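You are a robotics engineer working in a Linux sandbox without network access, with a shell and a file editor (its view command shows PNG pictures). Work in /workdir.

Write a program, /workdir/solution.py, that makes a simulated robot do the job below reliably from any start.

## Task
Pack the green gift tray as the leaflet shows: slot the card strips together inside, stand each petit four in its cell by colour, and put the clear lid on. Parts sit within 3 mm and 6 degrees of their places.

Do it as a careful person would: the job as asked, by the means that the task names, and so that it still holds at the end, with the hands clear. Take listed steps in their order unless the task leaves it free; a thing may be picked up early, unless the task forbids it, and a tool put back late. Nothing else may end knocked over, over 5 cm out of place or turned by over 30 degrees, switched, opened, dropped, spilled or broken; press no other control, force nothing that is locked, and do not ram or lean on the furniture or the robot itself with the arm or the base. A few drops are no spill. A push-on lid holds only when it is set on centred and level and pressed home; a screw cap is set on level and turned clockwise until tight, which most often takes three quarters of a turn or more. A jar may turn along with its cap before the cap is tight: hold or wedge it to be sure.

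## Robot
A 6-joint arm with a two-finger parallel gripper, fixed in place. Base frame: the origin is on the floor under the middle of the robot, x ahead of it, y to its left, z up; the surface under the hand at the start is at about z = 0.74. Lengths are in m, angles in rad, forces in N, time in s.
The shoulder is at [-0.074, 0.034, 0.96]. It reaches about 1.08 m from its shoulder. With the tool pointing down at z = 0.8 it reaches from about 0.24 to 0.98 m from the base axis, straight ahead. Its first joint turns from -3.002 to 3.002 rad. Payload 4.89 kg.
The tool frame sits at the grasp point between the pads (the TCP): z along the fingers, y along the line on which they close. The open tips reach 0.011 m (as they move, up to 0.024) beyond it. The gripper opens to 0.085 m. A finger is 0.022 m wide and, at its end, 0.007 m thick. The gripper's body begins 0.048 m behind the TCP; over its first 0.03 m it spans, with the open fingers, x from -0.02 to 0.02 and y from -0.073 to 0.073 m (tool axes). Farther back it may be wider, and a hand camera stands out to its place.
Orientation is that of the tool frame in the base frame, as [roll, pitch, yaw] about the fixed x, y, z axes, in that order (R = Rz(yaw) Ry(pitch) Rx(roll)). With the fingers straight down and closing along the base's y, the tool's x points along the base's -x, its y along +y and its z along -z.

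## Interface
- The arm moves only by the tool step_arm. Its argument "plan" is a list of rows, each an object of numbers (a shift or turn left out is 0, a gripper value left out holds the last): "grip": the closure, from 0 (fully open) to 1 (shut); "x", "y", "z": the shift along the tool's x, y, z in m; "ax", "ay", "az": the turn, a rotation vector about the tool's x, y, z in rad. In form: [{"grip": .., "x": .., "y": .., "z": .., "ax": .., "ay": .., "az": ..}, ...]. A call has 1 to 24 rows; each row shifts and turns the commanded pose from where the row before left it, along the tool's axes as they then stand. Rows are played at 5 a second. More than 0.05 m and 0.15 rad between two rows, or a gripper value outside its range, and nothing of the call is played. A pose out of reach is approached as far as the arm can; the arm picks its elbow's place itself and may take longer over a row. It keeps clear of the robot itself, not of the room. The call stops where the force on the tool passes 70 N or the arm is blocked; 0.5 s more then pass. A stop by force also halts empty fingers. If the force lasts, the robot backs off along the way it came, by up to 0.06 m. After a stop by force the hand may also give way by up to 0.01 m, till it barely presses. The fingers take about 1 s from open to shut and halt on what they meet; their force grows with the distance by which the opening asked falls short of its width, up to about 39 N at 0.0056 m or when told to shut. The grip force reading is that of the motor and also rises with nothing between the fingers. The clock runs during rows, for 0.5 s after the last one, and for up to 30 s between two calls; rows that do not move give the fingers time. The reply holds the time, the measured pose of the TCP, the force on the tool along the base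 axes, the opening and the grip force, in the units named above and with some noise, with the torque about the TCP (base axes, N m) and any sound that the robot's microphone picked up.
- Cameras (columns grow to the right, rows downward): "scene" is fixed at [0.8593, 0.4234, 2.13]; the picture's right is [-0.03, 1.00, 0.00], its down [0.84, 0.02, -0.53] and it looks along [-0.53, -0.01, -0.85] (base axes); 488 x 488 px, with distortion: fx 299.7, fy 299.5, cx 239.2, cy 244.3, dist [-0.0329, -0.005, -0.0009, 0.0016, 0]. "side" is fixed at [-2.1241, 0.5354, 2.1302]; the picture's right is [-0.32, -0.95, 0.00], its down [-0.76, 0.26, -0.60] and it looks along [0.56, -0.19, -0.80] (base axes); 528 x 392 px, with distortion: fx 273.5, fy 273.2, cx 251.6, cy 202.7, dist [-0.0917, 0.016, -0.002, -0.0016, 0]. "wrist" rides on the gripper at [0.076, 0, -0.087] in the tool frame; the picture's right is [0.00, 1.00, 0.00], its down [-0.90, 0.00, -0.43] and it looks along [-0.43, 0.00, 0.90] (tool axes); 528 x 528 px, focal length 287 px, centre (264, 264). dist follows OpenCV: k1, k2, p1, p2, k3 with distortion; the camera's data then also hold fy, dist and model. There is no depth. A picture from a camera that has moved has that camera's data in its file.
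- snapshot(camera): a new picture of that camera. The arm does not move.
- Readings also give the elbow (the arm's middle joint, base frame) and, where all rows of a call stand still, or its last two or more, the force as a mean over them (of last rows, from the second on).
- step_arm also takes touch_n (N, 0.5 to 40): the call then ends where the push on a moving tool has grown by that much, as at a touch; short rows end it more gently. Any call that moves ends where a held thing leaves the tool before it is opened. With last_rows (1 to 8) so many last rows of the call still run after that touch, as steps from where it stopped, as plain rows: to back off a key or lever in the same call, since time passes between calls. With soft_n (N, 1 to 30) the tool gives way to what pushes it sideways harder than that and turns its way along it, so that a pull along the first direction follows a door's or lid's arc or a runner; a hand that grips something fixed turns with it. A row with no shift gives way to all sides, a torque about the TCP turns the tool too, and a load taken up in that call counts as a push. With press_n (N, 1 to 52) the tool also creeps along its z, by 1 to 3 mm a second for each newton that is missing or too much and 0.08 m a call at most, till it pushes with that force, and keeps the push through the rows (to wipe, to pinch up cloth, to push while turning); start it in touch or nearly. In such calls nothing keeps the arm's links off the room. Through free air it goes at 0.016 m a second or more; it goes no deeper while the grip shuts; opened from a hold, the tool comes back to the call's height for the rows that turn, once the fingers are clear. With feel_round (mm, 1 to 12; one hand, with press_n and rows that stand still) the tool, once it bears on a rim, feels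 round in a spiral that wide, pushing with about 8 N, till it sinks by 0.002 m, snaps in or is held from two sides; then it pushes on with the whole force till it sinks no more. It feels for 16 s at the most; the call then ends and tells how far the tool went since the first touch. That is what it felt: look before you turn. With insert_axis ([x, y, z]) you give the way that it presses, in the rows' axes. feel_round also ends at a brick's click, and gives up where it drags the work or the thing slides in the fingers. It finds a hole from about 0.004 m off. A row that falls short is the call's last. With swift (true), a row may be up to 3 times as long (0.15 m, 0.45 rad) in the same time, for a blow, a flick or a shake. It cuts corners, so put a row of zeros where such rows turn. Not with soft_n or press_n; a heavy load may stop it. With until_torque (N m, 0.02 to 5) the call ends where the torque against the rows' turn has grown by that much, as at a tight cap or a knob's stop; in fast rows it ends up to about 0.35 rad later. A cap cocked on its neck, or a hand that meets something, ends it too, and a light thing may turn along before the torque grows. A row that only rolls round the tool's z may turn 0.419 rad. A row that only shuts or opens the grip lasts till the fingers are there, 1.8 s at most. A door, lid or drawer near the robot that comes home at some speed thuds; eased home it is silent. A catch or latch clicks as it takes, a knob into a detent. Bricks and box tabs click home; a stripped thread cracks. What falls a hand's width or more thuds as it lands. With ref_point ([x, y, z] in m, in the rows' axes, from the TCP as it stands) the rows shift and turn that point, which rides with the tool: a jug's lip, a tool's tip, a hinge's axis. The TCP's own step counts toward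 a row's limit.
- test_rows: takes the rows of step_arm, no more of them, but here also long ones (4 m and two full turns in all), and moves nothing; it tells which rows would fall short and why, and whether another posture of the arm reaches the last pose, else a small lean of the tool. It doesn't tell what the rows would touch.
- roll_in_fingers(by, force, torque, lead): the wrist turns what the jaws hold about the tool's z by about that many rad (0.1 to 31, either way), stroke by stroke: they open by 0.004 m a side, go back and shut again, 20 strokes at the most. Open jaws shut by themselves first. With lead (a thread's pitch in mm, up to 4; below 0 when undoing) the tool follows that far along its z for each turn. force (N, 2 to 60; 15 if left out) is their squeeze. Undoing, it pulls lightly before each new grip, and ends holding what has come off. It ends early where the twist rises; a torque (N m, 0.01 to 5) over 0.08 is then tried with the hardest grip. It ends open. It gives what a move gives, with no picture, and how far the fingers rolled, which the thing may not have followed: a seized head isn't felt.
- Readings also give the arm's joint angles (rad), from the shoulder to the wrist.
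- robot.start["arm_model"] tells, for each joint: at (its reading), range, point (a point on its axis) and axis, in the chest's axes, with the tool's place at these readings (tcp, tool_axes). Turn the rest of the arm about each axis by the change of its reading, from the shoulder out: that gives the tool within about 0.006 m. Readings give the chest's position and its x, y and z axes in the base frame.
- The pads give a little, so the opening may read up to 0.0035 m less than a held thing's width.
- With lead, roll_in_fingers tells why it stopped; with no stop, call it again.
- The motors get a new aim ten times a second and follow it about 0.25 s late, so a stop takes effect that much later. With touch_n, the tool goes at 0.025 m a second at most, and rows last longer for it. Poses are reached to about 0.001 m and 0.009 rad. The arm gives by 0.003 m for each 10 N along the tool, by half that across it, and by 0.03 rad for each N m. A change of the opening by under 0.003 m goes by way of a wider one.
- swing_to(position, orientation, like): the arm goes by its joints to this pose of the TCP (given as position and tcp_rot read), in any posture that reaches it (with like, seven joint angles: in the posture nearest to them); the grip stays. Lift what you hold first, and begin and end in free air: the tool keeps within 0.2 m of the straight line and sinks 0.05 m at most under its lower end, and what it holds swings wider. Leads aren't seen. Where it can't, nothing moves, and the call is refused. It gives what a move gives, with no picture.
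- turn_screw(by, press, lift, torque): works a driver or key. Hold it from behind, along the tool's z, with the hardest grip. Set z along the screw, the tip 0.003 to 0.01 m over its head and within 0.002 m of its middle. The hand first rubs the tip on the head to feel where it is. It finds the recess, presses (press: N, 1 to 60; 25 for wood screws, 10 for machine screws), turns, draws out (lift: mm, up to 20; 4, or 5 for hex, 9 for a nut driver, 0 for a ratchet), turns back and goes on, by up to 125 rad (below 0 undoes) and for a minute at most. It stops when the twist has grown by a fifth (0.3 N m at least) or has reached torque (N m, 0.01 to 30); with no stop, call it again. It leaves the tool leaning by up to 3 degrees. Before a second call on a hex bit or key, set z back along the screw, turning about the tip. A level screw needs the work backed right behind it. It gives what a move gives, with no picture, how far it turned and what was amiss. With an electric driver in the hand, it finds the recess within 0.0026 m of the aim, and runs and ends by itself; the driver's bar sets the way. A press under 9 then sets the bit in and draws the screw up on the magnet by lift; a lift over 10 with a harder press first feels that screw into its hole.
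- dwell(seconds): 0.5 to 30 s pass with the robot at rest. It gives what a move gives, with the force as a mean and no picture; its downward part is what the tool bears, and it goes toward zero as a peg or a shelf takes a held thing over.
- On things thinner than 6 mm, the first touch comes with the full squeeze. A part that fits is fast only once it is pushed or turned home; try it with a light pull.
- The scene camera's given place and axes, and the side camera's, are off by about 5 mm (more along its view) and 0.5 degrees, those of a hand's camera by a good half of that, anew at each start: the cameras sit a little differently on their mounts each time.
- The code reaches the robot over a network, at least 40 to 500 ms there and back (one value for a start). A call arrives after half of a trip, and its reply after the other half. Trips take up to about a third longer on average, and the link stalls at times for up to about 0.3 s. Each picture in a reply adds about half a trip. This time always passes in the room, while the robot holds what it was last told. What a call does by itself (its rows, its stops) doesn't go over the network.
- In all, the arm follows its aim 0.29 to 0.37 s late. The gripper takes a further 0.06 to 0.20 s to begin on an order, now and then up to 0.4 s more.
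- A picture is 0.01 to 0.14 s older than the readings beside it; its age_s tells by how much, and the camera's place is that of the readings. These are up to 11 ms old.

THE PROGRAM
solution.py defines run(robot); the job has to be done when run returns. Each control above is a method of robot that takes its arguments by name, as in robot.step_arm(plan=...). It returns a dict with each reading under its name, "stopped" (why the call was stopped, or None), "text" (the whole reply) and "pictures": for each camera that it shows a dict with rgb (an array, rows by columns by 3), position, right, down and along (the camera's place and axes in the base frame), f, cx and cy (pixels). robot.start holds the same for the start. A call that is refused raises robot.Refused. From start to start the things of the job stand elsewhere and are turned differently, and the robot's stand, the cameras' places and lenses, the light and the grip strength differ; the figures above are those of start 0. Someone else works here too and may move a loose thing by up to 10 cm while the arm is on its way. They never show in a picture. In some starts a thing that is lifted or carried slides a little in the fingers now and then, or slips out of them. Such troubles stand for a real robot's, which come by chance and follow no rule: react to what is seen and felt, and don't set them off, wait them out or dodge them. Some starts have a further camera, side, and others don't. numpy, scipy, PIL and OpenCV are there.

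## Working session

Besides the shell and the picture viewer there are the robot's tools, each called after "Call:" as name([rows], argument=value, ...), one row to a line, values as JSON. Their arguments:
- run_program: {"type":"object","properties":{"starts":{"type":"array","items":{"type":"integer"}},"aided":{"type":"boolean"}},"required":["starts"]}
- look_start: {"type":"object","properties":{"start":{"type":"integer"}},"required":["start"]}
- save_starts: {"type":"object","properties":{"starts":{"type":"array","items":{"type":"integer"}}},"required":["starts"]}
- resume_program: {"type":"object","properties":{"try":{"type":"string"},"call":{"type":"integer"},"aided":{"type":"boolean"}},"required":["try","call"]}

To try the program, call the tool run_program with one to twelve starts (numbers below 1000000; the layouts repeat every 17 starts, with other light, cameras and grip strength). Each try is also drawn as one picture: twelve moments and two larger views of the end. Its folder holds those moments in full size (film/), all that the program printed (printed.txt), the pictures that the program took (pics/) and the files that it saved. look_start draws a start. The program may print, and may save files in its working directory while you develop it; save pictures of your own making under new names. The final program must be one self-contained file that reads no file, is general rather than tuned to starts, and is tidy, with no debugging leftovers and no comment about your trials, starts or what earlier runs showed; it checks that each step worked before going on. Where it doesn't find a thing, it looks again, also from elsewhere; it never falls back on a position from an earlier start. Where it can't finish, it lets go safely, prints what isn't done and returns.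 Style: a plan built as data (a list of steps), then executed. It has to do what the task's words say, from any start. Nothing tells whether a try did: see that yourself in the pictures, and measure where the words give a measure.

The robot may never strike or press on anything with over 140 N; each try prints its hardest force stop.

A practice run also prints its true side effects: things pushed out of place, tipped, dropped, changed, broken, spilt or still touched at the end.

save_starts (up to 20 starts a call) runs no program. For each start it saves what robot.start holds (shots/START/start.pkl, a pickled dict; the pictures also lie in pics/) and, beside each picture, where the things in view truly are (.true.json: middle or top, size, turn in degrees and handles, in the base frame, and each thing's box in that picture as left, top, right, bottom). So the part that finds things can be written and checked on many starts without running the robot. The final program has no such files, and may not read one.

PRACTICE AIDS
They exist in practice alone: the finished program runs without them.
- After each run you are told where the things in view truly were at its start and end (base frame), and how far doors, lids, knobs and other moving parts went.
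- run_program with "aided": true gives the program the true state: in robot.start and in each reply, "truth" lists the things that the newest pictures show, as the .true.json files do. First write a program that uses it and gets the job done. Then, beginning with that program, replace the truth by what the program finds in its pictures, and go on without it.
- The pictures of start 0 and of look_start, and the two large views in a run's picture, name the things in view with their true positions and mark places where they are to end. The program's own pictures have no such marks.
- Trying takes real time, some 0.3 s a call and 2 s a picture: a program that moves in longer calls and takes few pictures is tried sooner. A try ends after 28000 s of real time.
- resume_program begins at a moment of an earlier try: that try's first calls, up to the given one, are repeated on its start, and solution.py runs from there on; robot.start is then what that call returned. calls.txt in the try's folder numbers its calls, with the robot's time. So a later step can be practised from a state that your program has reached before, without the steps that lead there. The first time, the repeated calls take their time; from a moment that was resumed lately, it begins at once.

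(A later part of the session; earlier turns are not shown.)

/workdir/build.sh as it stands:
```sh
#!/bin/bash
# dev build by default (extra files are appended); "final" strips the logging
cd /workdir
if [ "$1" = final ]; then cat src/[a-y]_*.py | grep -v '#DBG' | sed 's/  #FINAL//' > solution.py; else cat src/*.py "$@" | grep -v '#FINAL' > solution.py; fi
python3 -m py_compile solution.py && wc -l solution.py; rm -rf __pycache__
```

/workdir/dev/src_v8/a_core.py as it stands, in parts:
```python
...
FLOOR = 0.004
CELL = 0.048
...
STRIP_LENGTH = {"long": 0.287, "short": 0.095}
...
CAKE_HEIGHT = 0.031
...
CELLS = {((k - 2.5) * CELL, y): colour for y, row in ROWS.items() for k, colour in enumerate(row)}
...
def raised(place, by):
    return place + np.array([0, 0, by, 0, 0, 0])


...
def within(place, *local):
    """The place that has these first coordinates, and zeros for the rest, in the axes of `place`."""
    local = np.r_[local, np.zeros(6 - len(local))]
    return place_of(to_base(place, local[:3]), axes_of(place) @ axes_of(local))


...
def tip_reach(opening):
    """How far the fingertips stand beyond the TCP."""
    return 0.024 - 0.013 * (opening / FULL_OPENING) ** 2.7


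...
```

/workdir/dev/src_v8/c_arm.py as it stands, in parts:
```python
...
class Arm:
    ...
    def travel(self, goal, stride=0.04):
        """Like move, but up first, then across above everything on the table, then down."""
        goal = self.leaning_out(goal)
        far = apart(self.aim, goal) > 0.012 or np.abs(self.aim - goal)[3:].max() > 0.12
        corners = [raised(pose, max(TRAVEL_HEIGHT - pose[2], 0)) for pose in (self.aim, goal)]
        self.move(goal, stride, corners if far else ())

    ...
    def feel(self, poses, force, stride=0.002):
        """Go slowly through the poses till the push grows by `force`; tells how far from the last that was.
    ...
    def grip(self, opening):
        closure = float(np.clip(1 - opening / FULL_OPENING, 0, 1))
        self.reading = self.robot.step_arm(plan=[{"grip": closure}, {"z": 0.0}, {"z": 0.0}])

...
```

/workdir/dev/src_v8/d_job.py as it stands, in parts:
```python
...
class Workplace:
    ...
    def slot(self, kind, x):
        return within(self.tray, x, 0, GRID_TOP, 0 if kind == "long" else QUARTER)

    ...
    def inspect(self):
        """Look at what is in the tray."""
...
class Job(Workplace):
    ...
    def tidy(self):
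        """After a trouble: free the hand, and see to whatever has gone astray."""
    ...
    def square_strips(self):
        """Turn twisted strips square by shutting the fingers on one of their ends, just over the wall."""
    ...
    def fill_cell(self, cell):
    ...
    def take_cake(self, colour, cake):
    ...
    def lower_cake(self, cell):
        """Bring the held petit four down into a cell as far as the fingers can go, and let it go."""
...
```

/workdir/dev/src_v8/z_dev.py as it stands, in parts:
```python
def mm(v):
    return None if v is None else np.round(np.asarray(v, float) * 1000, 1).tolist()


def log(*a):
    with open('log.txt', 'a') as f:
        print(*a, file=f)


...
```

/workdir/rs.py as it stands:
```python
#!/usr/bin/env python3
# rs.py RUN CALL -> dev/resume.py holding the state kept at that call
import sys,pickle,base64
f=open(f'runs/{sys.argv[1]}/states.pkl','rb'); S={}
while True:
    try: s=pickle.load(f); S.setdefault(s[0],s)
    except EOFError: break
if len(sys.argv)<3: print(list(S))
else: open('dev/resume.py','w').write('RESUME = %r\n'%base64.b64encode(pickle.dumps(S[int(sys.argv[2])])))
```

```bash
cd /workdir && cat dev/x_exp.py; echo ------; cat dev/x_chaos.py; echo ------; cat dev/x_cfg.py; echo -----; cat dev/x_cfg_strips.py; echo ----; cat dev/x_one.py; ./rs.py 046_start37; python3 dev/t_takes.py 046_start2
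```

```text
def STOP(job): return True
def PRELUDE(job):
    arm = job.arm; r = arm.robot
    job.inspect()
    cells = sorted(CELLS)
    for cell, (h, turn, close) in zip(cells, [(0.001, QUARTER, 0), (0.001, 0, 0), (0.0018, QUARTER, 0), (0.0018, 0, 0), (0.0026, 0, 0), (0.0026, QUARTER, 0), (0.0018, QUARTER, 0.0275), (0.0026, QUARTER, 0.0275), (0.0033, QUARTER, 0)]):
        try:
            top = within(job.tray, *cell, FLOOR + CAKE_HEIGHT, turn)
            pose = arm.in_range(within(job.tray, *cell, GRID_TOP + h + tip_reach(0.031), turn))
            arm.grip(0.04); arm.travel(raised(pose, 0.025)); left = arm.feel([pose], 2.5, 0.002)
            z = arm.pose[2] - tip_reach(0.031)
            arm.grip(close); w0 = arm.opening; f = arm.reading['grasp_force']
            job.held = CELLS[cell], relative(top, arm.pose)
            arm.move(raised(arm.aim, 0.03), 0.005); w1 = arm.opening
            arm.travel(raised(job.rack, 0.11), 0.03); w2 = arm.opening
            job.lower_cake(cell)
            log('EXP', mm(h), turn, close, 'tips', mm(z), 'left', left, w0, f, w1, w2)
        except Trouble as e:
            log('EXP', mm(h), turn, close, 'tips', mm(z), 'left', left, w0, f, 'TROUBLE', e); job.held = None; arm.rise(0.85)
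    job.inspect()
------


CHAOS = globals().get('CHAOS', {'long': 1, 'short': 1, 'brown': 1, 'pink': 1, 'green': 1, 'lid': 1})
SEED = globals().get('SEED', 0)


def PRELUDE(job):
    rec = job.arm.robot
    rng = np.random.default_rng(SEED + int(abs(rec.start['pictures']['wrist']['rgb'].sum()) % 1000))
    plain = Recorder.__getattr__(rec, 'step_arm')
    S = {'left': None, 'done': set()}
    def step_arm(plan, **o):
        key = (len(job.slotted), sum(job.is_filled(c) for c in CELLS))
        moving = any(abs(r.get(k, 0)) > 1e-5 for r in plan for k in 'xyz')
        if not job.held: S['left'] = None
        elif key not in S['done']:
            S['done'].add(key)
            if rng.random() < CHAOS.get(job.held[0], 0): S['left'] = int(rng.integers(7, 31))
        if S['left'] is not None and moving:
            if S['left'] < len(plan):
                k, S['left'] = S['left'], None
                rows = [dict(r) for r in plan[:k + 3]]
                rows[k]['grip'] = float(1 - (job.arm.opening + 0.012) / FULL_OPENING)
                log('CHAOS drop', job.held[0], 'row', k, 'of', len(plan))
                r = plain(plan=rows, **o)
                if r['position'][2] < 0.83:
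                    plain(plan=[{'z': -0.02}, {'z': -0.02}])
                r = plain(plan=[{'grip': 1.0}, {'z': 0.0}, {'z': 0.0}])
                r['stopped'] = 'stopped: the held thing left the tool'
                return r
            S['left'] -= len(plan)
        return plain(plan=plan, **o)
    rec.step_arm = step_arm
------
CHAOS = {'brown': 1, 'pink': 1, 'green': 1, 'lid': 1}
MOST_TRIES = 5
SEED = 1
-----
CHAOS = {'long': 1, 'short': 1}
MOST_TRIES = 5
def STOP(job): return len(job.slotted) >= 6 and all(job.is_slotted(*s) for s in STRIPS)
SEED = 2
----
MOST_TRIES = 3
_N = []
def STOP(job):
    _N.append(len(job.slotted) + sum(job.is_filled(c) for c in CELLS))
    return _N[-1] > _N[0] or len(_N) > 8
[0, 24, 47, 70, 93, 116, 139, 162, 180, 198, 216, 235, 253, 271, 289, 307, 325, 343, 361, 379]
2 338 pink true [23, -23, 21] 0 fit [61, -26, 19] tips [61, -31, 25] [0, 0, 0] 0.04 left 6.0 [(48, -15), (96, 0)] ['the fingers met someth', '0.0407', '0.0407']
2 433 pink true [23, -23, 21] 0 fit [64, -26, 19] tips [64, -32, 25] [0, 0, 0] 0.04 left 0.0 [(48, 1), (97, 0)] ['0.028', '0.0', 'stopped in row 6: the ', '0.0']
2 468 pink true [23, -23, 21] 0 fit [66, -31, 19] tips [66, -31, 31] [88, 0, 0] 0.035 left 0.0 [(48, 1), (97, 0)] ['0.0308', '0.0308', '0.0308', '0.0308']
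```

```bash
cd /workdir && cat src/a_core.py
```

```text
"""Pack the gift tray as the leaflet shows: card strips, petits fours by colour, lid.

A "place" is an array [x, y, z, yaw, pitch, roll]. A "pose" is the place of the TCP, with x the way
the camera looks and z toward the wrist. Lengths are in m, angles in rad.
"""
from collections import namedtuple
from contextlib import suppress
from functools import cached_property, lru_cache
from itertools import chain, product

import cv2
import numpy as np
from scipy.ndimage import gaussian_filter, gaussian_filter1d, map_coordinates
from scipy.spatial.transform import Rotation

TABLE = 0.74
TABLE_MIDDLE = np.array([0.35, 0.35])
QUARTER = np.pi / 2
UP = np.array([0.0, 0.0, 1.0])
FIXED = 1e-6                          # the spread of a value that a fit must leave alone

# The hand: the tool's axes in a pose's axes; the camera's place and its right, down and along
# axes (columns) in the tool's.
TOOL_AXES = np.diag([-1.0, 1.0, -1.0])
CAMERA_AT = np.array([0.0763, 0.0, -0.0866])
CAMERA_AXES = np.array([[0.0, -0.9025, -0.4307], [1.0, 0.0, 0.0], [0.0, -0.4307, 0.9025]])
FULL_OPENING = 0.085
TRAVEL_HEIGHT = 0.85

# The arm: the shoulder's distance from the first joint's axis and its height, how far the wrist
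# may be from it, and how far the wrist is behind the TCP.
SHOULDER = (0.095, 0.96)
WRIST_REACH = 0.805
WRIST_BACK = 0.242
UPRIGHT_REACH = 0.86                  # from the first joint's axis, with the fingers straight down
MOST_TURN = 2.95                      # of the last joint
GIVE = 0.0003                         # along the fingers, for each newton

# The tray: half its inner length and width, and the outline of a wall's cross-section
# as (distance from the inner face, height over the table).
TRAY_HALF = np.array([0.144, 0.048])
WALL = np.array([[0.0, 4.3], [0.0, 23.8], [1.0, 23.8], [2.9, 21.0], [2.9, 4.3]]) / 1000
FLOOR = 0.004
CELL = 0.048

# A strip's place is the middle of its upper edge.
STRIP_LENGTH = {"long": 0.287, "short": 0.095}
STRIP_HEIGHT = 0.026
STRIP_THICKNESS = 0.002
RACK_HALF = np.array([0.156, 0.086])
RACK_HEIGHT = 0.014
GROOVES = {"long": [(0.0, -0.063)], "short": list(product((-0.07, 0.07), (-0.019, 0.021, 0.061)))}
RACKED_HEIGHT = 0.032                 # a racked strip's upper edge over the table

# A petit four's place is the middle of the ring piped on its top.
CAKE_COLOURS = ("brown", "pink", "green")
CAKE_WIDTH = 0.032
CAKE_HEIGHT = 0.031
RING_RADIUS = 0.00945

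# The lid's place is the middle of the ribbon across its top.
LID_HALF = np.array([0.151, 0.055])
LID_HEIGHT = 0.0434
RIBBON_HALF = (0.009, 0.0533)
BOW_HALF = (0.042, 0.012)
KNOT_WIDTH, KNOT_HEIGHT = 0.022, 0.019

# The leaflet: the strips' places in the tray, and each cell's colour by its middle.
GRID_TOP = FLOOR + STRIP_HEIGHT
STRIPS = [("long", 0.0)] + [("short", k * CELL) for k in range(-2, 3)]
ROWS = {0.02425: ("green", "pink", "brown", "green", "pink", "brown"),
        -0.02425: ("brown", "pink", "green", "brown", "pink", "green")}
CELLS = {((k - 2.5) * CELL, y): colour for y, row in ROWS.items() for k, colour in enumerate(row)}


# An upright, rounded box; its place is on its top.
Block = namedtuple("Block", "place half radius")


class Trouble(Exception):
    """A step did not work out."""


# ---------------------------------------------------------------- geometry

def heading(vector):
    return np.arctan2(vector[1], vector[0])


def nearest_turn(angle, to, period=np.pi):
    """The angle that equals `angle` up to whole periods and is closest to `to`."""
    return to + (angle - to + period / 2) % period - period / 2


def apart(a, b):
    return float(np.hypot(a[0] - b[0], a[1] - b[1]))


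def place_at(position, height, yaw=0.0, pitch=0.0, ahead=0.0):
    """A place at a height over a position, or `ahead` of it along the yaw."""
    return np.array([position[0] + ahead * np.cos(yaw), position[1] + ahead * np.sin(yaw),
                     height, yaw, pitch, 0.0])


def place_of(position, axes):
    return np.r_[position, Rotation.from_matrix(axes).as_euler("ZYX")]


def raised(place, by):
    return place + np.array([0, 0, by, 0, 0, 0])


def axes_of(place):
    return Rotation.from_euler("ZYX", np.asarray(place)[..., 3:]).as_matrix()


def to_base(place, points):
    return np.asarray(points, float) @ axes_of(place).T + place[:3]


def to_local(place, points):
    return (np.asarray(points, float) - place[:3]) @ axes_of(place)


def within(place, *local):
    """The place that has these first coordinates, and zeros for the rest, in the axes of `place`."""
    local = np.r_[local, np.zeros(6 - len(local))]
    return place_of(to_base(place, local[:3]), axes_of(place) @ axes_of(local))


def relative(place, other):
    """The other place in the axes of `place`."""
    return place_of(to_local(place, other[:3]), axes_of(place).T @ axes_of(other))


def covers(block, points, margin=0.0):
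    """Whether points, or a place, are within a block's outline."""
    return (np.abs(to_local(block.place, points[..., :3])[..., :2]) <= np.add(block.half, margin)).all(-1)


def leaflet_stand(table):
    """The far right corner of the table's working area, kept free for the stand that holds the leaflet."""
    return Block(within(table.place, 0.355, -0.3, 0.06), (0.2, 0.3), 0)


def tip_reach(opening):
    """How far the fingertips stand beyond the TCP."""
    return 0.024 - 0.013 * (opening / FULL_OPENING) ** 2.7


# ---------------------------------------------------------------- pictures

@lru_cache(maxsize=None)
def clear_of_hand(opening_mm, size, focal):
    """1 for the pixels that the gripper does not cover at this opening."""
    half, tip = opening_mm / 2000, tip_reach(opening_mm / 1000)
    pad = [(x, y, z) for x in (-0.012, 0.012) for y, z in (
        (half - 0.0005, tip + 0.001), (half + 0.0085, tip + 0.001),
        (half + 0.016, tip - 0.02), (half - 0.0005, tip - 0.04))]
    link = [(x, y, z) for x in (-0.021, 0.021) for y, z in (
        (half + 0.002, tip - 0.04), (half + 0.03, tip - 0.038),
        (half + 0.002, -0.06), (0.075, -0.06))]
    clear = np.ones((size, size), np.uint8)
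    clear[int(0.89 * size):] = 0
    for part in (pad, link):
        for side in (-1, 1):
            q = (np.array(part) * [1, side, 1] - CAMERA_AT) @ CAMERA_AXES
            outline = size / 2 + focal * q[:, :2] / q[:, 2:]
            cv2.fillConvexPoly(clear, cv2.convexHull(outline.astype(np.int32)), 0)
    clear[:3] = clear[:, :3] = clear[:, -3:] = 0
    return clear.astype(np.float32)


def sample(image, pixels):
    return map_coordinates(image, [pixels[..., 1], pixels[..., 0]], order=1, mode="nearest")


class View:
    """One picture of the wrist camera, with the camera's and the tool's pose."""

    def __init__(self, picture, opening, offset, mount, table=None):
        self.rgb, self.table = picture["rgb"].astype(np.float32), table
        self.focal = picture["f"]
        self.middle = np.array([picture["cx"], picture["cy"]]) - 0.5
        self.given_axes = Rotation.from_matrix(
            np.stack([picture["right"], picture["down"], picture["along"]], 1)).as_matrix()
        self.given_at = np.array(picture["position"]) - offset
        tool = self.given_axes @ CAMERA_AXES.T
        self.pose = place_of(self.given_at - tool @ CAMERA_AT, tool @ TOOL_AXES)
        self.clear = clear_of_hand(round(opening * 1000), len(self.rgb), self.focal)
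        self.set_mount(mount)

    def set_mount(self, mount):
        """Correct the camera's pose by its shift and turn on the mount."""
        self.at = self.given_at + self.given_axes @ mount[:3]
        self.axes = self.given_axes @ Rotation.from_rotvec(mount[3:]).as_matrix()

    def project(self, points):
        q = (points - self.at) @ self.axes
        return self.middle + self.focal * q[..., :2] / np.maximum(q[..., 2:], 1e-3)

    def sees(self, pixels):
        return sample(self.clear, pixels) > 0.99

    def from_above(self, image, place, half, step):
        """`image` on the xy plane of `place` (columns along its x), and where it is seen."""
        x, y = (np.arange(-n, n + 1) * step for n in np.round(np.divide(half, step)).astype(int))
        grid = np.stack([*np.meshgrid(x, y), np.zeros((len(y), len(x)))], -1)
        pixels = self.project(to_base(place, grid)).astype(np.float32)
        seen = cv2.remap(self.clear, pixels, None, cv2.INTER_LINEAR) > 0.99
        return cv2.remap(image, pixels, None, cv2.INTER_LINEAR), seen

    @cached_property
    def tint(self):
        """Log ratios red/green and blue/green, and the green level."""
        r, g, b = np.moveaxis(cv2.GaussianBlur(self.rgb, (0, 0), 0.8) + 2, -1, 0)
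        return np.log(r / g), np.log(b / g), g

    @cached_property
    def on_table(self):
        """1 for the pixels that show the table's working area or what lies on it."""
        rows, columns = np.indices(self.clear.shape)
        rays = np.dstack([columns - self.middle[0], rows - self.middle[1], 0 * rows + self.focal]) @ self.axes.T
        spots = self.at + rays * (TABLE - self.at[2]) / np.minimum(rays[..., 2:], -1)
        return self.clear * (covers(self.table, spots) & ~covers(leaflet_stand(self.table), spots))

    @cached_property
    def against_table(self):
        """The tint relative to the grey table top."""
        r, b, g = self.tint
        grey = (np.abs(r) < 0.16) & (np.abs(b) < 0.16) & (g > 55) & (self.on_table > 0)
        if grey.mean() < 0.01:
            return r, b, g / 120
        return r - np.median(r[grey]), b - np.median(b[grey]), g / np.median(g[grey])

    def mask(self, colour):
        if colour in SHADES:
            return SHADES[colour](*self.against_table).astype(np.float32)
        return COLOURS[colour](*self.tint).astype(np.float32)


COLOURS = {
    "gold": lambda r, b, g: (b < -0.25) & (r > 0) & (r < -0.6 * b) & (g > 25),
    "vivid": lambda r, b, g: (np.hypot(r, b) > 0.27) & (r > -0.28) & (r < 0.75) & ~(COLOURS["wood"](r, b, g) & (g > 70)),
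    "wall": lambda r, b, g: (r < -0.28) & (b < -0.2),
    "wood": lambda r, b, g: (b < -0.24) & (r > -0.43 * b) & (r < -0.95 * b) & (g > 40),
    "red": lambda r, b, g: (r > 0.75) & (b < 0.4),
    "pink": lambda r, b, g: (r > 0.22) & (b > -0.03) & (g > 30),
    "green": lambda r, b, g: (r < -0.03) & (r > -0.42) & (b < -0.3) & (b < 1.5 * r) & (g > 45),
}
SHADES = {
    "card": lambda r, b, g: (r - b > 0.09) & (r - b < 0.5) & (r > 0.02) & (r < 0.22) & (b < 0) & (g > 0.6),
    "brown": lambda r, b, g: (r > 0.15) & (r < 0.8) & (b > -0.75 * r) & (b < 0.1) & (g < 0.7),
}


def edge_search(image, pixels, normals, reach):
    """Distance along each normal to the steepest rise within `reach` pixels, and its slope."""
    along = np.arange(-reach - 2, reach + 2.01, 0.5)
    across = normals[:, ::-1] * [-1, 1]
    probe = (pixels[:, None, None] + normals[:, None, None] * along[:, None, None]
             + across[:, None, None] * np.arange(-2, 3)[:, None])
    slope = 2 * gaussian_filter1d(sample(image, probe).mean(2), 1.2, axis=1, order=1)
    rows, k = np.arange(len(pixels)), np.argmax(slope[:, 4:-4], 1) + 4
    before, peak, after = slope[rows, k - 1], slope[rows, k], slope[rows, k + 1]
    shift = 0.5 * (before - after) / np.minimum(before - 2 * peak + after, -1e-9)
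    return along[k] + 0.5 * np.clip(shift, -1, 1), peak * (peak >= np.maximum(before, after))


class Edges:
    """Those points of a model's outline at `place` that are found as edges in a picture."""

    def __init__(self, view, image, place, points, tangents, rising, reach):
        pixels, ahead, bright = (view.project(to_base(place, points + 1e-3 * way))
                                 for way in (0, tangents, rising))
        normals = (ahead - pixels)[:, ::-1] * [-1, 1]
        normals /= np.linalg.norm(normals, axis=1, keepdims=True)
        normals *= np.sign(((bright - pixels) * normals).sum(1, keepdims=True))
        shift, slope = edge_search(image, pixels, normals, reach)
        found = pixels + normals * shift[:, None]
        seen = view.sees(pixels) & view.sees(found + 3 * normals) & view.sees(found - 3 * normals)
        good = seen & (slope > 3)
        self.seen = seen.sum()
        self.points, self.found, self.normals = points[good], found[good], normals[good]

    def misfit(self, view, place):
        """Pixels between the found edges and those of the model at `place`."""
        return ((view.project(to_base(place, self.points)) - self.found) * self.normals).sum(1)


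def solve(errors, state, scale, expected, spread):
    """Least squares that discounts errors above `scale`, with a prior on the state."""
    prior = 1 / np.asarray(spread, float) ** 2
    for round_ in range(7):
        now = errors(state)
        slopes = np.stack([errors(state + 1e-6 * e) - now for e in np.eye(len(state))], 1) / 1e-6
        weighted = slopes.T / (1 + (now / (scale * max(4 - round_, 1))) ** 2)
        state = state - np.linalg.solve(weighted @ slopes + np.diag(prior),
                                        weighted @ now + prior * (state - expected))
    return state


def fit_outline(views, match, place, spread, reaches):
    """Move a place till its outline lies on the edges that match(view, place, reach) finds.

    Gives the place, the outline's points that then agree, and their share of those in view.
    """
    def errors(q):
        return np.concatenate([edges.misfit(view, q) for view, edges in zip(views, matches)])

    expected = place
    for reach in reaches:
        matches = [match(view, place, reach) for view in views]
        place = solve(errors, place, max(reach / 5, 0.6), expected, spread)
    agreeing = np.concatenate([edges.points for edges in matches])[np.abs(errors(place)) < 1.1]
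    return place, agreeing, len(agreeing) / max(sum(edges.seen for edges in matches), 1)


def mosaic(views, layer, place, half, step):
    """The mean of layer(view) over the views, seen from above; 0 where no view shows it."""
    total = count = 0
    for view in views:
        image, seen = view.from_above(layer(view), place, half, step)
        total, count = total + image * seen, count + seen
    return (total / np.maximum(count, 1)).astype(np.float32)


def best_match(layers, shapes, size, centre, step, yaws):
    """The place at which shapes(x, y), one weight map for each layer, score highest."""
    n = int(size / step)
    x, y = np.meshgrid(*[np.arange(-n, n + 1) * step] * 2)
    best = (-np.inf, None)
    for yaw in yaws:
        c, s = np.cos(yaw), np.sin(yaw)
        score = sum(cv2.filter2D(layer, -1, weights.astype(np.float32), borderType=cv2.BORDER_CONSTANT)
                    for layer, weights in zip(layers, shapes(c * x + s * y, c * y - s * x)))
        _, top, _, cell = cv2.minMaxLoc(score)
        if top > best[0]:
            shift = (np.array(cell) - np.array(score.shape[::-1]) // 2) * step
            best = (top, place_at(centre[:2] + shift, centre[2], yaw))
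    return best


def box(x, y, half_x, half_y):
    return (np.abs(x) <= half_x) & (np.abs(y) <= half_y)


def share(region):
    return region / region.sum()


# ---------------------------------------------------------------- the tray

def tray_shapes(x, y):
    inside, wall, around = (box(x, y, *TRAY_HALF + grow) for grow in (-0.002, 0.008, 0.035))
    beyond = share(around & ~box(x, y, *TRAY_HALF + 0.015))
    return share(inside) - beyond, share(wall & ~box(x, y, *TRAY_HALF - 0.006)) - beyond


def find_tray(views, centre, half):
    """The tray's rough place from its gold floor or vivid contents within green walls, or None."""
    plane, step = place_at(centre, TABLE + 0.015), 0.004
    layers = [mosaic(views, lambda v: v.mask(colour), plane, (half, half), step)
              for colour in ("vivid", "wall")]
    score, tray = best_match(layers, tray_shapes, 0.2, plane, step, np.radians(np.arange(0, 180, 3)))
    return place_at(tray, TABLE, nearest_turn(tray[3], heading(tray) - QUARTER)) if score > 0.62 else None


def wall_outline(eye, half, section, spots, ways):
    """Points on the outlines of four walls as an eye sees them, their tangents and bright sides."""
    outline = []
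    for axis in (0, 1):
        normal, tangent = np.eye(3)[axis], np.eye(3)[1 - axis]
        for side in (-1, 1):
            bearing = (section[:, 0] + half[axis] - side * eye[axis]) / (eye[2] - section[:, 1])
            for outward in ways:
                corner = section[np.argmax(outward * bearing)]
                start = normal * side * (half[axis] + corner[0]) + corner[1] * UP
                outline += [(start + spot * tangent, tangent, normal * side * outward) for spot in spots[axis]]
    return np.moveaxis(outline, 1, 0)


def match_tray(view, tray, reach):
    spots = np.r_[-36:-13:2, 14:37:2] / 1000, np.linspace(-0.13, 0.13, 40)
    outline = wall_outline(to_local(tray, view.at), TRAY_HALF, WALL, spots, (1, -1))
    return Edges(view, view.rgb[..., 0] - 0.55 * view.rgb[..., 1], tray, *outline, reach)


def fit_tray(view, tray):
    """The tray's exact place from one view and a rough place, or None."""
    tray, points, agreed = fit_outline([view], match_tray, tray, [0.02, 0.02, FIXED, 0.2, FIXED, FIXED],
                                       (10, 6, 3, 2))
    at_ends = np.abs(points[:, 0]) > 0.14
    log('fit_tray', round(agreed, 2), at_ends.sum(), (~at_ends).sum())  #DBG
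    good = agreed > 0.35 and min(at_ends.sum(), (~at_ends).sum()) >= 14
    return place_at(tray, TABLE, tray[3]) if good else None


def fit_mount(views, tray):
    """The camera's error on its mount and the tray's place from views all round, and the worst misfit."""
    def errors(q):
        for view in views:
            view.set_mount(q[:6])
        return [edges.misfit(view, q[6:12]) + q[12] for view, edges in zip(views, matches)]

    state = expected = np.r_[np.zeros(6), tray, 0.0]
    for reach, height_spread in ((9, 1e-5), (6, 1e-5), (4, 1e-4), (3, 3e-4), (2, 3e-4)):
        for view in views:
            view.set_mount(state[:6])
        matches = [match_tray(view, state[6:12], reach) for view in views]
        state = solve(lambda q: np.concatenate(errors(q)), state, reach / 5, expected,
                      [0.002] * 3 + [0.004] * 3 + [1, 1, height_spread, 1, FIXED, FIXED, 0.1])
    worst = max(np.percentile(np.abs(e), 60) if len(e) > 40 else np.inf for e in errors(state))
    return state[:6], place_at(state[6:8], TABLE, state[9]), worst
```

```bash
cd /workdir && cat > dev/x_exp2.py <<'E'
def STOP(job): return True
def PRELUDE(job):
    arm = job.arm; r = arm.robot
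    job.inspect()
    cells = sorted(CELLS)
    for cell, off in zip(cells[::2] + cells[1::4], [(0, 0.006), (0, -0.006), (0.006, 0), (-0.005, 0.005), (0.005, -0.005), (-0.006, 0), (0, 0.006), (0, -0.006), (0.004, 0.004)]):
        try:
            middle = within(job.tray, *cell, FLOOR + CAKE_HEIGHT)
            log('EXP start', mm(cell), mm(off))
            job.take_cake(CELLS[cell], within(middle, *job.cells[cell][1]))
            job.lower_cake((cell[0] + off[0], cell[1] + off[1]))
            job.inspect()
            log('EXP offset now', job.cells.get(cell) and mm(job.cells[cell][1]))
            job.fill_cell(cell)
            log('EXP after', job.cells.get(cell) and mm(job.cells[cell][1]))
        except Trouble as e:
            log('EXP TROUBLE', e)
            job.tidy()
    for x, by in ((0.0, 0.005), (CELL, -0.005)):
        end = STRIP_LENGTH['short'] / 2
        pose = within(job.slot('short', x), (end + 0.006), 0, tip_reach(0) - 0.004)
        arm.grip(0.012); arm.travel(raised(pose, 0.02)); left = arm.feel([pose], 2)
        arm.grip(0.004)
        l2 = arm.feel([within(pose, 0, by * 1.2)], 3)
        arm.grip(0.012)
        job.inspect()
        log('EXP twist', mm(left), mm(l2), mm(list(job.slotted.values())))
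        job.square_strips()
        log('EXP squared', mm(list(job.slotted.values())))
    job.inspect()
E
./rs.py 046_start37 379 && ./build.sh dev/resume.py dev/x_exp2.py
```

```text
1991 solution.py
```

Call:
resume_program(try="046_start37", call=379, aided=true)

```text
start 37: the program ran to its end; ended at 1462 s after 407 calls; force stops 0; side effects: none; picture: runs/047_start37/film.png
truly, at the start (base frame, m): green gift tray middle [0.417, 0.418, 0.752], turned -43.0 degrees; long card strip middle [0.675, 0.165, 0.759], turned 57.0 degrees; short card strip middle [0.532, 0.174, 0.759], turned 57.0 degrees; short card strip middle [0.566, 0.152, 0.759], turned 57.0 degrees; short card strip middle [0.599, 0.131, 0.759], turned 57.0 degrees; short card strip middle [0.609, 0.292, 0.759], turned 57.0 degrees; short card strip middle [0.642, 0.27, 0.759], turned 57.0 degrees; brown chocolate petit four middle [0.081, 0.576, 0.761], turned -45.0 degrees; pink raspberry petit four middle [0.073, 0.491, 0.757], turned 73.0 degrees; green pistachio petit four middle [0.123, 0.446, 0.757], turned -60.0 degrees; brown chocolate petit four middle [0.068, 0.701, 0.757], turned 101.0 degrees; pink raspberry petit four middle [0.166, 0.576, 0.761], turned -45.0 degrees; green pistachio petit four middle [0.18, 0.509, 0.761], turned 167.0 degrees; green pistachio petit four middle [0.251, 0.576, 0.761], turned -45.0 degrees; pink raspberry petit four middle [0.209, 0.619, 0.761], turned -45.0 degrees; brown chocolate petit four middle [0.166, 0.661, 0.761], turned -45.0 degrees
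truly, at the end (base frame, m): green gift tray middle [0.421, 0.417, 0.752], turned -42.0 degrees; long card strip middle [0.421, 0.417, 0.757], turned -42.0 degrees; short card strip middle [0.349, 0.481, 0.757], turned 48.0 degrees; short card strip middle [0.385, 0.449, 0.757], turned 49.0 degrees; short card strip middle [0.421, 0.417, 0.757], turned 48.0 degrees; short card strip middle [0.457, 0.385, 0.757], turned 48.0 degrees; short card strip middle [0.493, 0.353, 0.757], turned 48.0 degrees; brown chocolate petit four middle [0.418, 0.451, 0.761], turned 93.0 degrees; pink raspberry petit four middle [0.382, 0.484, 0.761], turned 34.0 degrees; green pistachio petit four middle [0.348, 0.516, 0.761], turned 94.0 degrees; brown chocolate petit four middle [0.317, 0.478, 0.761], turned -117.0 degrees; pink raspberry petit four middle [0.497, 0.389, 0.761], turned 9.0 degrees; green pistachio petit four middle [0.455, 0.419, 0.761], turned 139.0 degrees; green pistachio petit four middle [0.386, 0.415, 0.761], turned 118.0 degrees; pink raspberry petit four middle [0.351, 0.446, 0.761], turned 102.0 degrees; brown chocolate petit four middle [0.526, 0.355, 0.761], turned -79.0 degrees
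```

```bash
cd /workdir && grep -E "EXP|take |TROUBLE|CRASH" runs/047_start37/log.txt | cut -c1-170; cat runs/047_start37/printed.txt | tail -5
```

```text
EXP start [-120.0, -24.2] [0.0, 6.0]
take brown [312.3, 476.2, 788.1, -738.6, 0.0, 0.0] 0.04 left 0.0
EXP offset now [0.9, 5.8]
take brown [312.9, 475.2, 788.1, -738.2, 0.0, 0.0] 0.04 left 0.0
EXP after [1.1, 0.4]
EXP start [-72.0, -24.2] [0.0, -6.0]
take pink [347.4, 444.2, 788.1, -739.5, 0.0, 0.0] 0.04 left 0.0
EXP offset now [0.2, -6.9]
take pink [347.1, 443.0, 788.1, -735.8, 0.0, 0.0] 0.04 left 0.0
EXP after [1.5, -0.8]
EXP start [-24.0, -24.2] [6.0, 0.0]
take green [382.2, 410.2, 788.1, -733.2, 0.0, 0.0] 0.04 left 0.0
EXP offset now [6.3, 0.8]
take green [386.9, 406.0, 788.1, -731.8, 0.0, 0.0] 0.04 left 0.0
EXP after [-0.5, -0.2]
EXP start [24.0, -24.2] [-5.0, 5.0]
take brown [418.9, 377.1, 788.1, -732.2, 0.0, 0.0] 0.04 left 0.0
EXP offset now [-5.3, 5.4]
take brown [413.4, 380.8, 788.1, -734.5, 0.0, 0.0] 0.04 left 0.0
EXP after [-0.6, -0.2]
EXP start [72.0, -24.2] [5.0, -5.0]
take pink [453.4, 345.1, 788.1, -734.3, 0.0, 0.0] 0.04 left 0.0
EXP offset now [4.7, -5.8]
take pink [457.1, 342.4, 788.1, -731.3, 0.0, 0.0] 0.04 left 0.0
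EXP after [0.2, 0.9]
EXP start [120.0, -24.2] [-6.0, 0.0]
take green [489.3, 314.3, 788.1, -729.8, 0.0, 0.0] 0.04 left 0.0
EXP offset now [-5.6, -0.4]
take green [485.9, 317.9, 788.1, -727.4, 0.0, 0.0] 0.04 left 0.0
EXP after [0.4, -0.9]
EXP start [-120.0, 24.2] [0.0, 6.0]
take green [352.6, 520.8, 788.1, -727.7, 0.0, 0.0] 0.04 left 0.0
EXP offset now [-0.6, 5.0]
take green [352.4, 521.5, 788.1, -729.6, 0.0, 0.0] 0.04 left 0.0
EXP after [0.2, 0.8]
EXP start [-24.0, 24.2] [0.0, -6.0]
take brown [425.0, 456.8, 788.1, -727.5, 0.0, 0.0] 0.04 left 0.0
EXP offset now [0.1, -5.7]
take brown [424.2, 456.7, 788.1, -725.9, 0.0, 0.0] 0.04 left 0.0
EXP after [-0.5, -0.5]
EXP start [72.0, 24.2] [4.0, 4.0]
take pink [495.8, 392.8, 788.1, -726.5, 0.0, 0.0] 0.04 left 0.0
EXP offset now [3.1, 3.2]
take pink [498.0, 390.6, 788.1, -727.2, 0.0, 0.0] 0.04 left 6.7
EXP TROUBLE the fingers met something on the way down
EXP twist 0.0 0.0 [-0.4, -0.6, 2.2, 83.6, -0.1, -9.3]
EXP squared [-0.2, 0.1, 1.9, -1.5, -1.6, -9.1]
EXP twist 0.0 0.0 [-0.8, 0.0, 2.3, -3.3, -111.4, -10.5]
EXP squared [-0.4, 0.5, 3.6, -0.3, -13.0, -9.7]
```

```bash
cd /workdir && grep -n "left 6.7" runs/047_start37/log.txt; n=$(grep -n "left 6.7" runs/047_start37/log.txt | cut -d: -f1); sed -n "$((n-14)),$((n+3))p" runs/047_start37/log.txt | cut -c1-260; n=$(grep -n "left 6.0" runs/046_start2/log.txt | head -1| cut -d: -f1); sed -n "$((n-8)),$((n+1))p" runs/046_start2/log.txt | cut -c1-260
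```

```text
607:take pink [498.0, 390.6, 788.1, -727.2, 0.0, 0.0] 0.04 left 6.7
tray [0.4, -0.5, 0.9]
inspect [-1.1, 0.6, 3.3, 3.3, -0.8, -8.4] {(0, 1): ('g', [0.2, 1.1]), (1, 1): ('p', [-1.1, -0.0]), (2, 1): ('b', [-0.5, -0.3]), (3, 1): ('g', [-0.2, -0.2]), (4, 1): ('p', [3.1, 3.2]), (5, 1): ('b', [0.1, -0.7]), (0, 0): ('b', [1.1, 0.7]), (1, 0): ('p', [1.0, -
EXP offset now [3.1, 3.2]
  #740 t1380.5 n3  [421.0, 418.0, 931.5] [3.14, 0.0, -2.301] F [-0.1, -0.3, 0.2] T [0.01, 0.01, 0.03] w 0.0458 0.1 mean force: [0.05, -0.14, -0.07]
  #741 t1382.2 n5  [510.4, 401.9, 900.6] [3.14, -0.004, -2.412] F [0.8, 0.2, -0.3] T [-0.01, -0.01, 0.0] w 0.0458 0.1 mean force: [0.52, -0.33, -0.05]
  #742 pic
  #743 t1384.3 n6  [487.7, 381.4, 832.0] [3.14, -0.004, -2.412] F [-0.4, 0.4, 0.7] T [-0.01, 0.02, -0.01] w 0.0458 0.1 mean force: [0.04, 0.18, -0.16]
  #744 pic
ring pink [495.3, 387.6, 774.6] 1.0
  #745 t1386.4 n3  [487.6, 381.5, 832.0] [3.14, -0.004, -2.412] F [-1.1, 0.1, 0.7] T [-0.04, 0.03, 0.02] w 0.0393 0.0 mean force: [-0.34, -0.17, -0.02]
  #746 t1390.8 n18  [494.7, 388.5, 823.6] [-3.141, -0.002, 2.414] F [-0.1, 0.1, -0.1] T [0.01, 0.03, 0.02] w 0.0393 0.2 mean force: [0.25, 0.07, -0.46]
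  #747 t1394.5 n15 {'touch_n': 6} [495.4, 388.7, 793.6] [-3.14, -0.002, 2.414] F [-0.9, -0.1, 0.1] T [-0.01, 0.01, 0.01] w 0.0393 0.0 
  #748 t1396.0 n4 {'touch_n': 6} [500.2, 394.1, 794.7] [-3.138, -0.002, 2.414] F [-0.3, -0.2, 2.3] T [-0.04, 0.05, -0.01] w 0.0398 1.0 
  #749 t1397.5 n4 {'touch_n': 6} [500.5, 393.7, 793.5] [-3.134, -0.002, 2.414] F [-0.3, 0.3, 1.4] T [0.02, 0.02, 0.0] w 0.0398 0.4 stopped in row 4: the force on the tool changed by as much as was asked; the commanded pose now lies on the row's line, as far al
take pink [498.0, 390.6, 788.1, -727.2, 0.0, 0.0] 0.04 left 6.7
EXP TROUBLE the fingers met something on the way down
  #750 t1399.2 n5  [501.0, 392.7, 850.5] [-3.14, -0.002, 2.414] F [0.3, 0.0, 0.5] T [-0.02, 0.0, -0.02] w 0.0396 0.1 mean force: [0.11, 0.01, 0.52]
  #751 t1402.9 n15  [420.6, 418.3, 930.5] [3.142, 0.003, -2.3] F [0.0, 0.3, -0.7] T [-0.03, -0.03, 0.0] w 0.0396 0.1 mean force: [-0.09, -0.04, 0.1]
  #332 t644.6 n19  [548.1, 534.7, 850.1] [-3.14, 0.002, 1.852] F [-0.3, 0.0, 0.0] T [-0.01, 0.0, -0.02] w 0.085 0.1 mean force: [-0.17, -0.07, -0.33]
  #333 pic
fit 3 pink [553.3, 515.5, 759.5] [14.0, -5.0, 91.0] up [0.24, -0.97, -0.02] 0.08564918617233923
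  #334 t653.0 n3  [548.1, 534.7, 850.2] [-3.14, 0.002, 1.845] F [0.1, 0.4, -0.2] T [0.0, -0.02, -0.02] w 0.0405 0.0 mean force: [-0.01, 0.11, -0.01]
  #335 t655.0 n6  [552.3, 514.6, 821.6] [-3.14, 0.002, 2.028] F [0.2, 0.6, 0.2] T [0.0, -0.01, 0.02] w 0.0405 0.0 mean force: [-0.24, 0.03, -0.49]
  #336 t658.8 n15 {'touch_n': 6} [553.4, 515.7, 793.6] [-3.14, 0.002, 2.028] F [0.2, 0.4, -0.5] T [0.02, 0.0, -0.01] w 0.0405 0.0 
  #337 t660.6 n5 {'touch_n': 6} [545.5, 511.6, 793.3] [-3.14, 0.002, 2.028] F [0.1, -0.3, -0.2] T [0.0, -0.03, -0.05] w 0.0407 0.0 
  #338 t662.2 n4 {'touch_n': 6} [546.1, 512.0, 792.6] [3.135, 0.0, 2.028] F [0.3, 0.0, 0.9] T [-0.01, -0.05, 0.02] w 0.0407 0.1 stopped in row 4: the force on the tool changed by as much as was asked; the commanded pose now lies on the row's line, as far along
take pink [548.3, 513.1, 788.1, -1109.5, 0.0, 0.0] 0.04 left 6.0
TROUBLE the fingers met something on the way down
```

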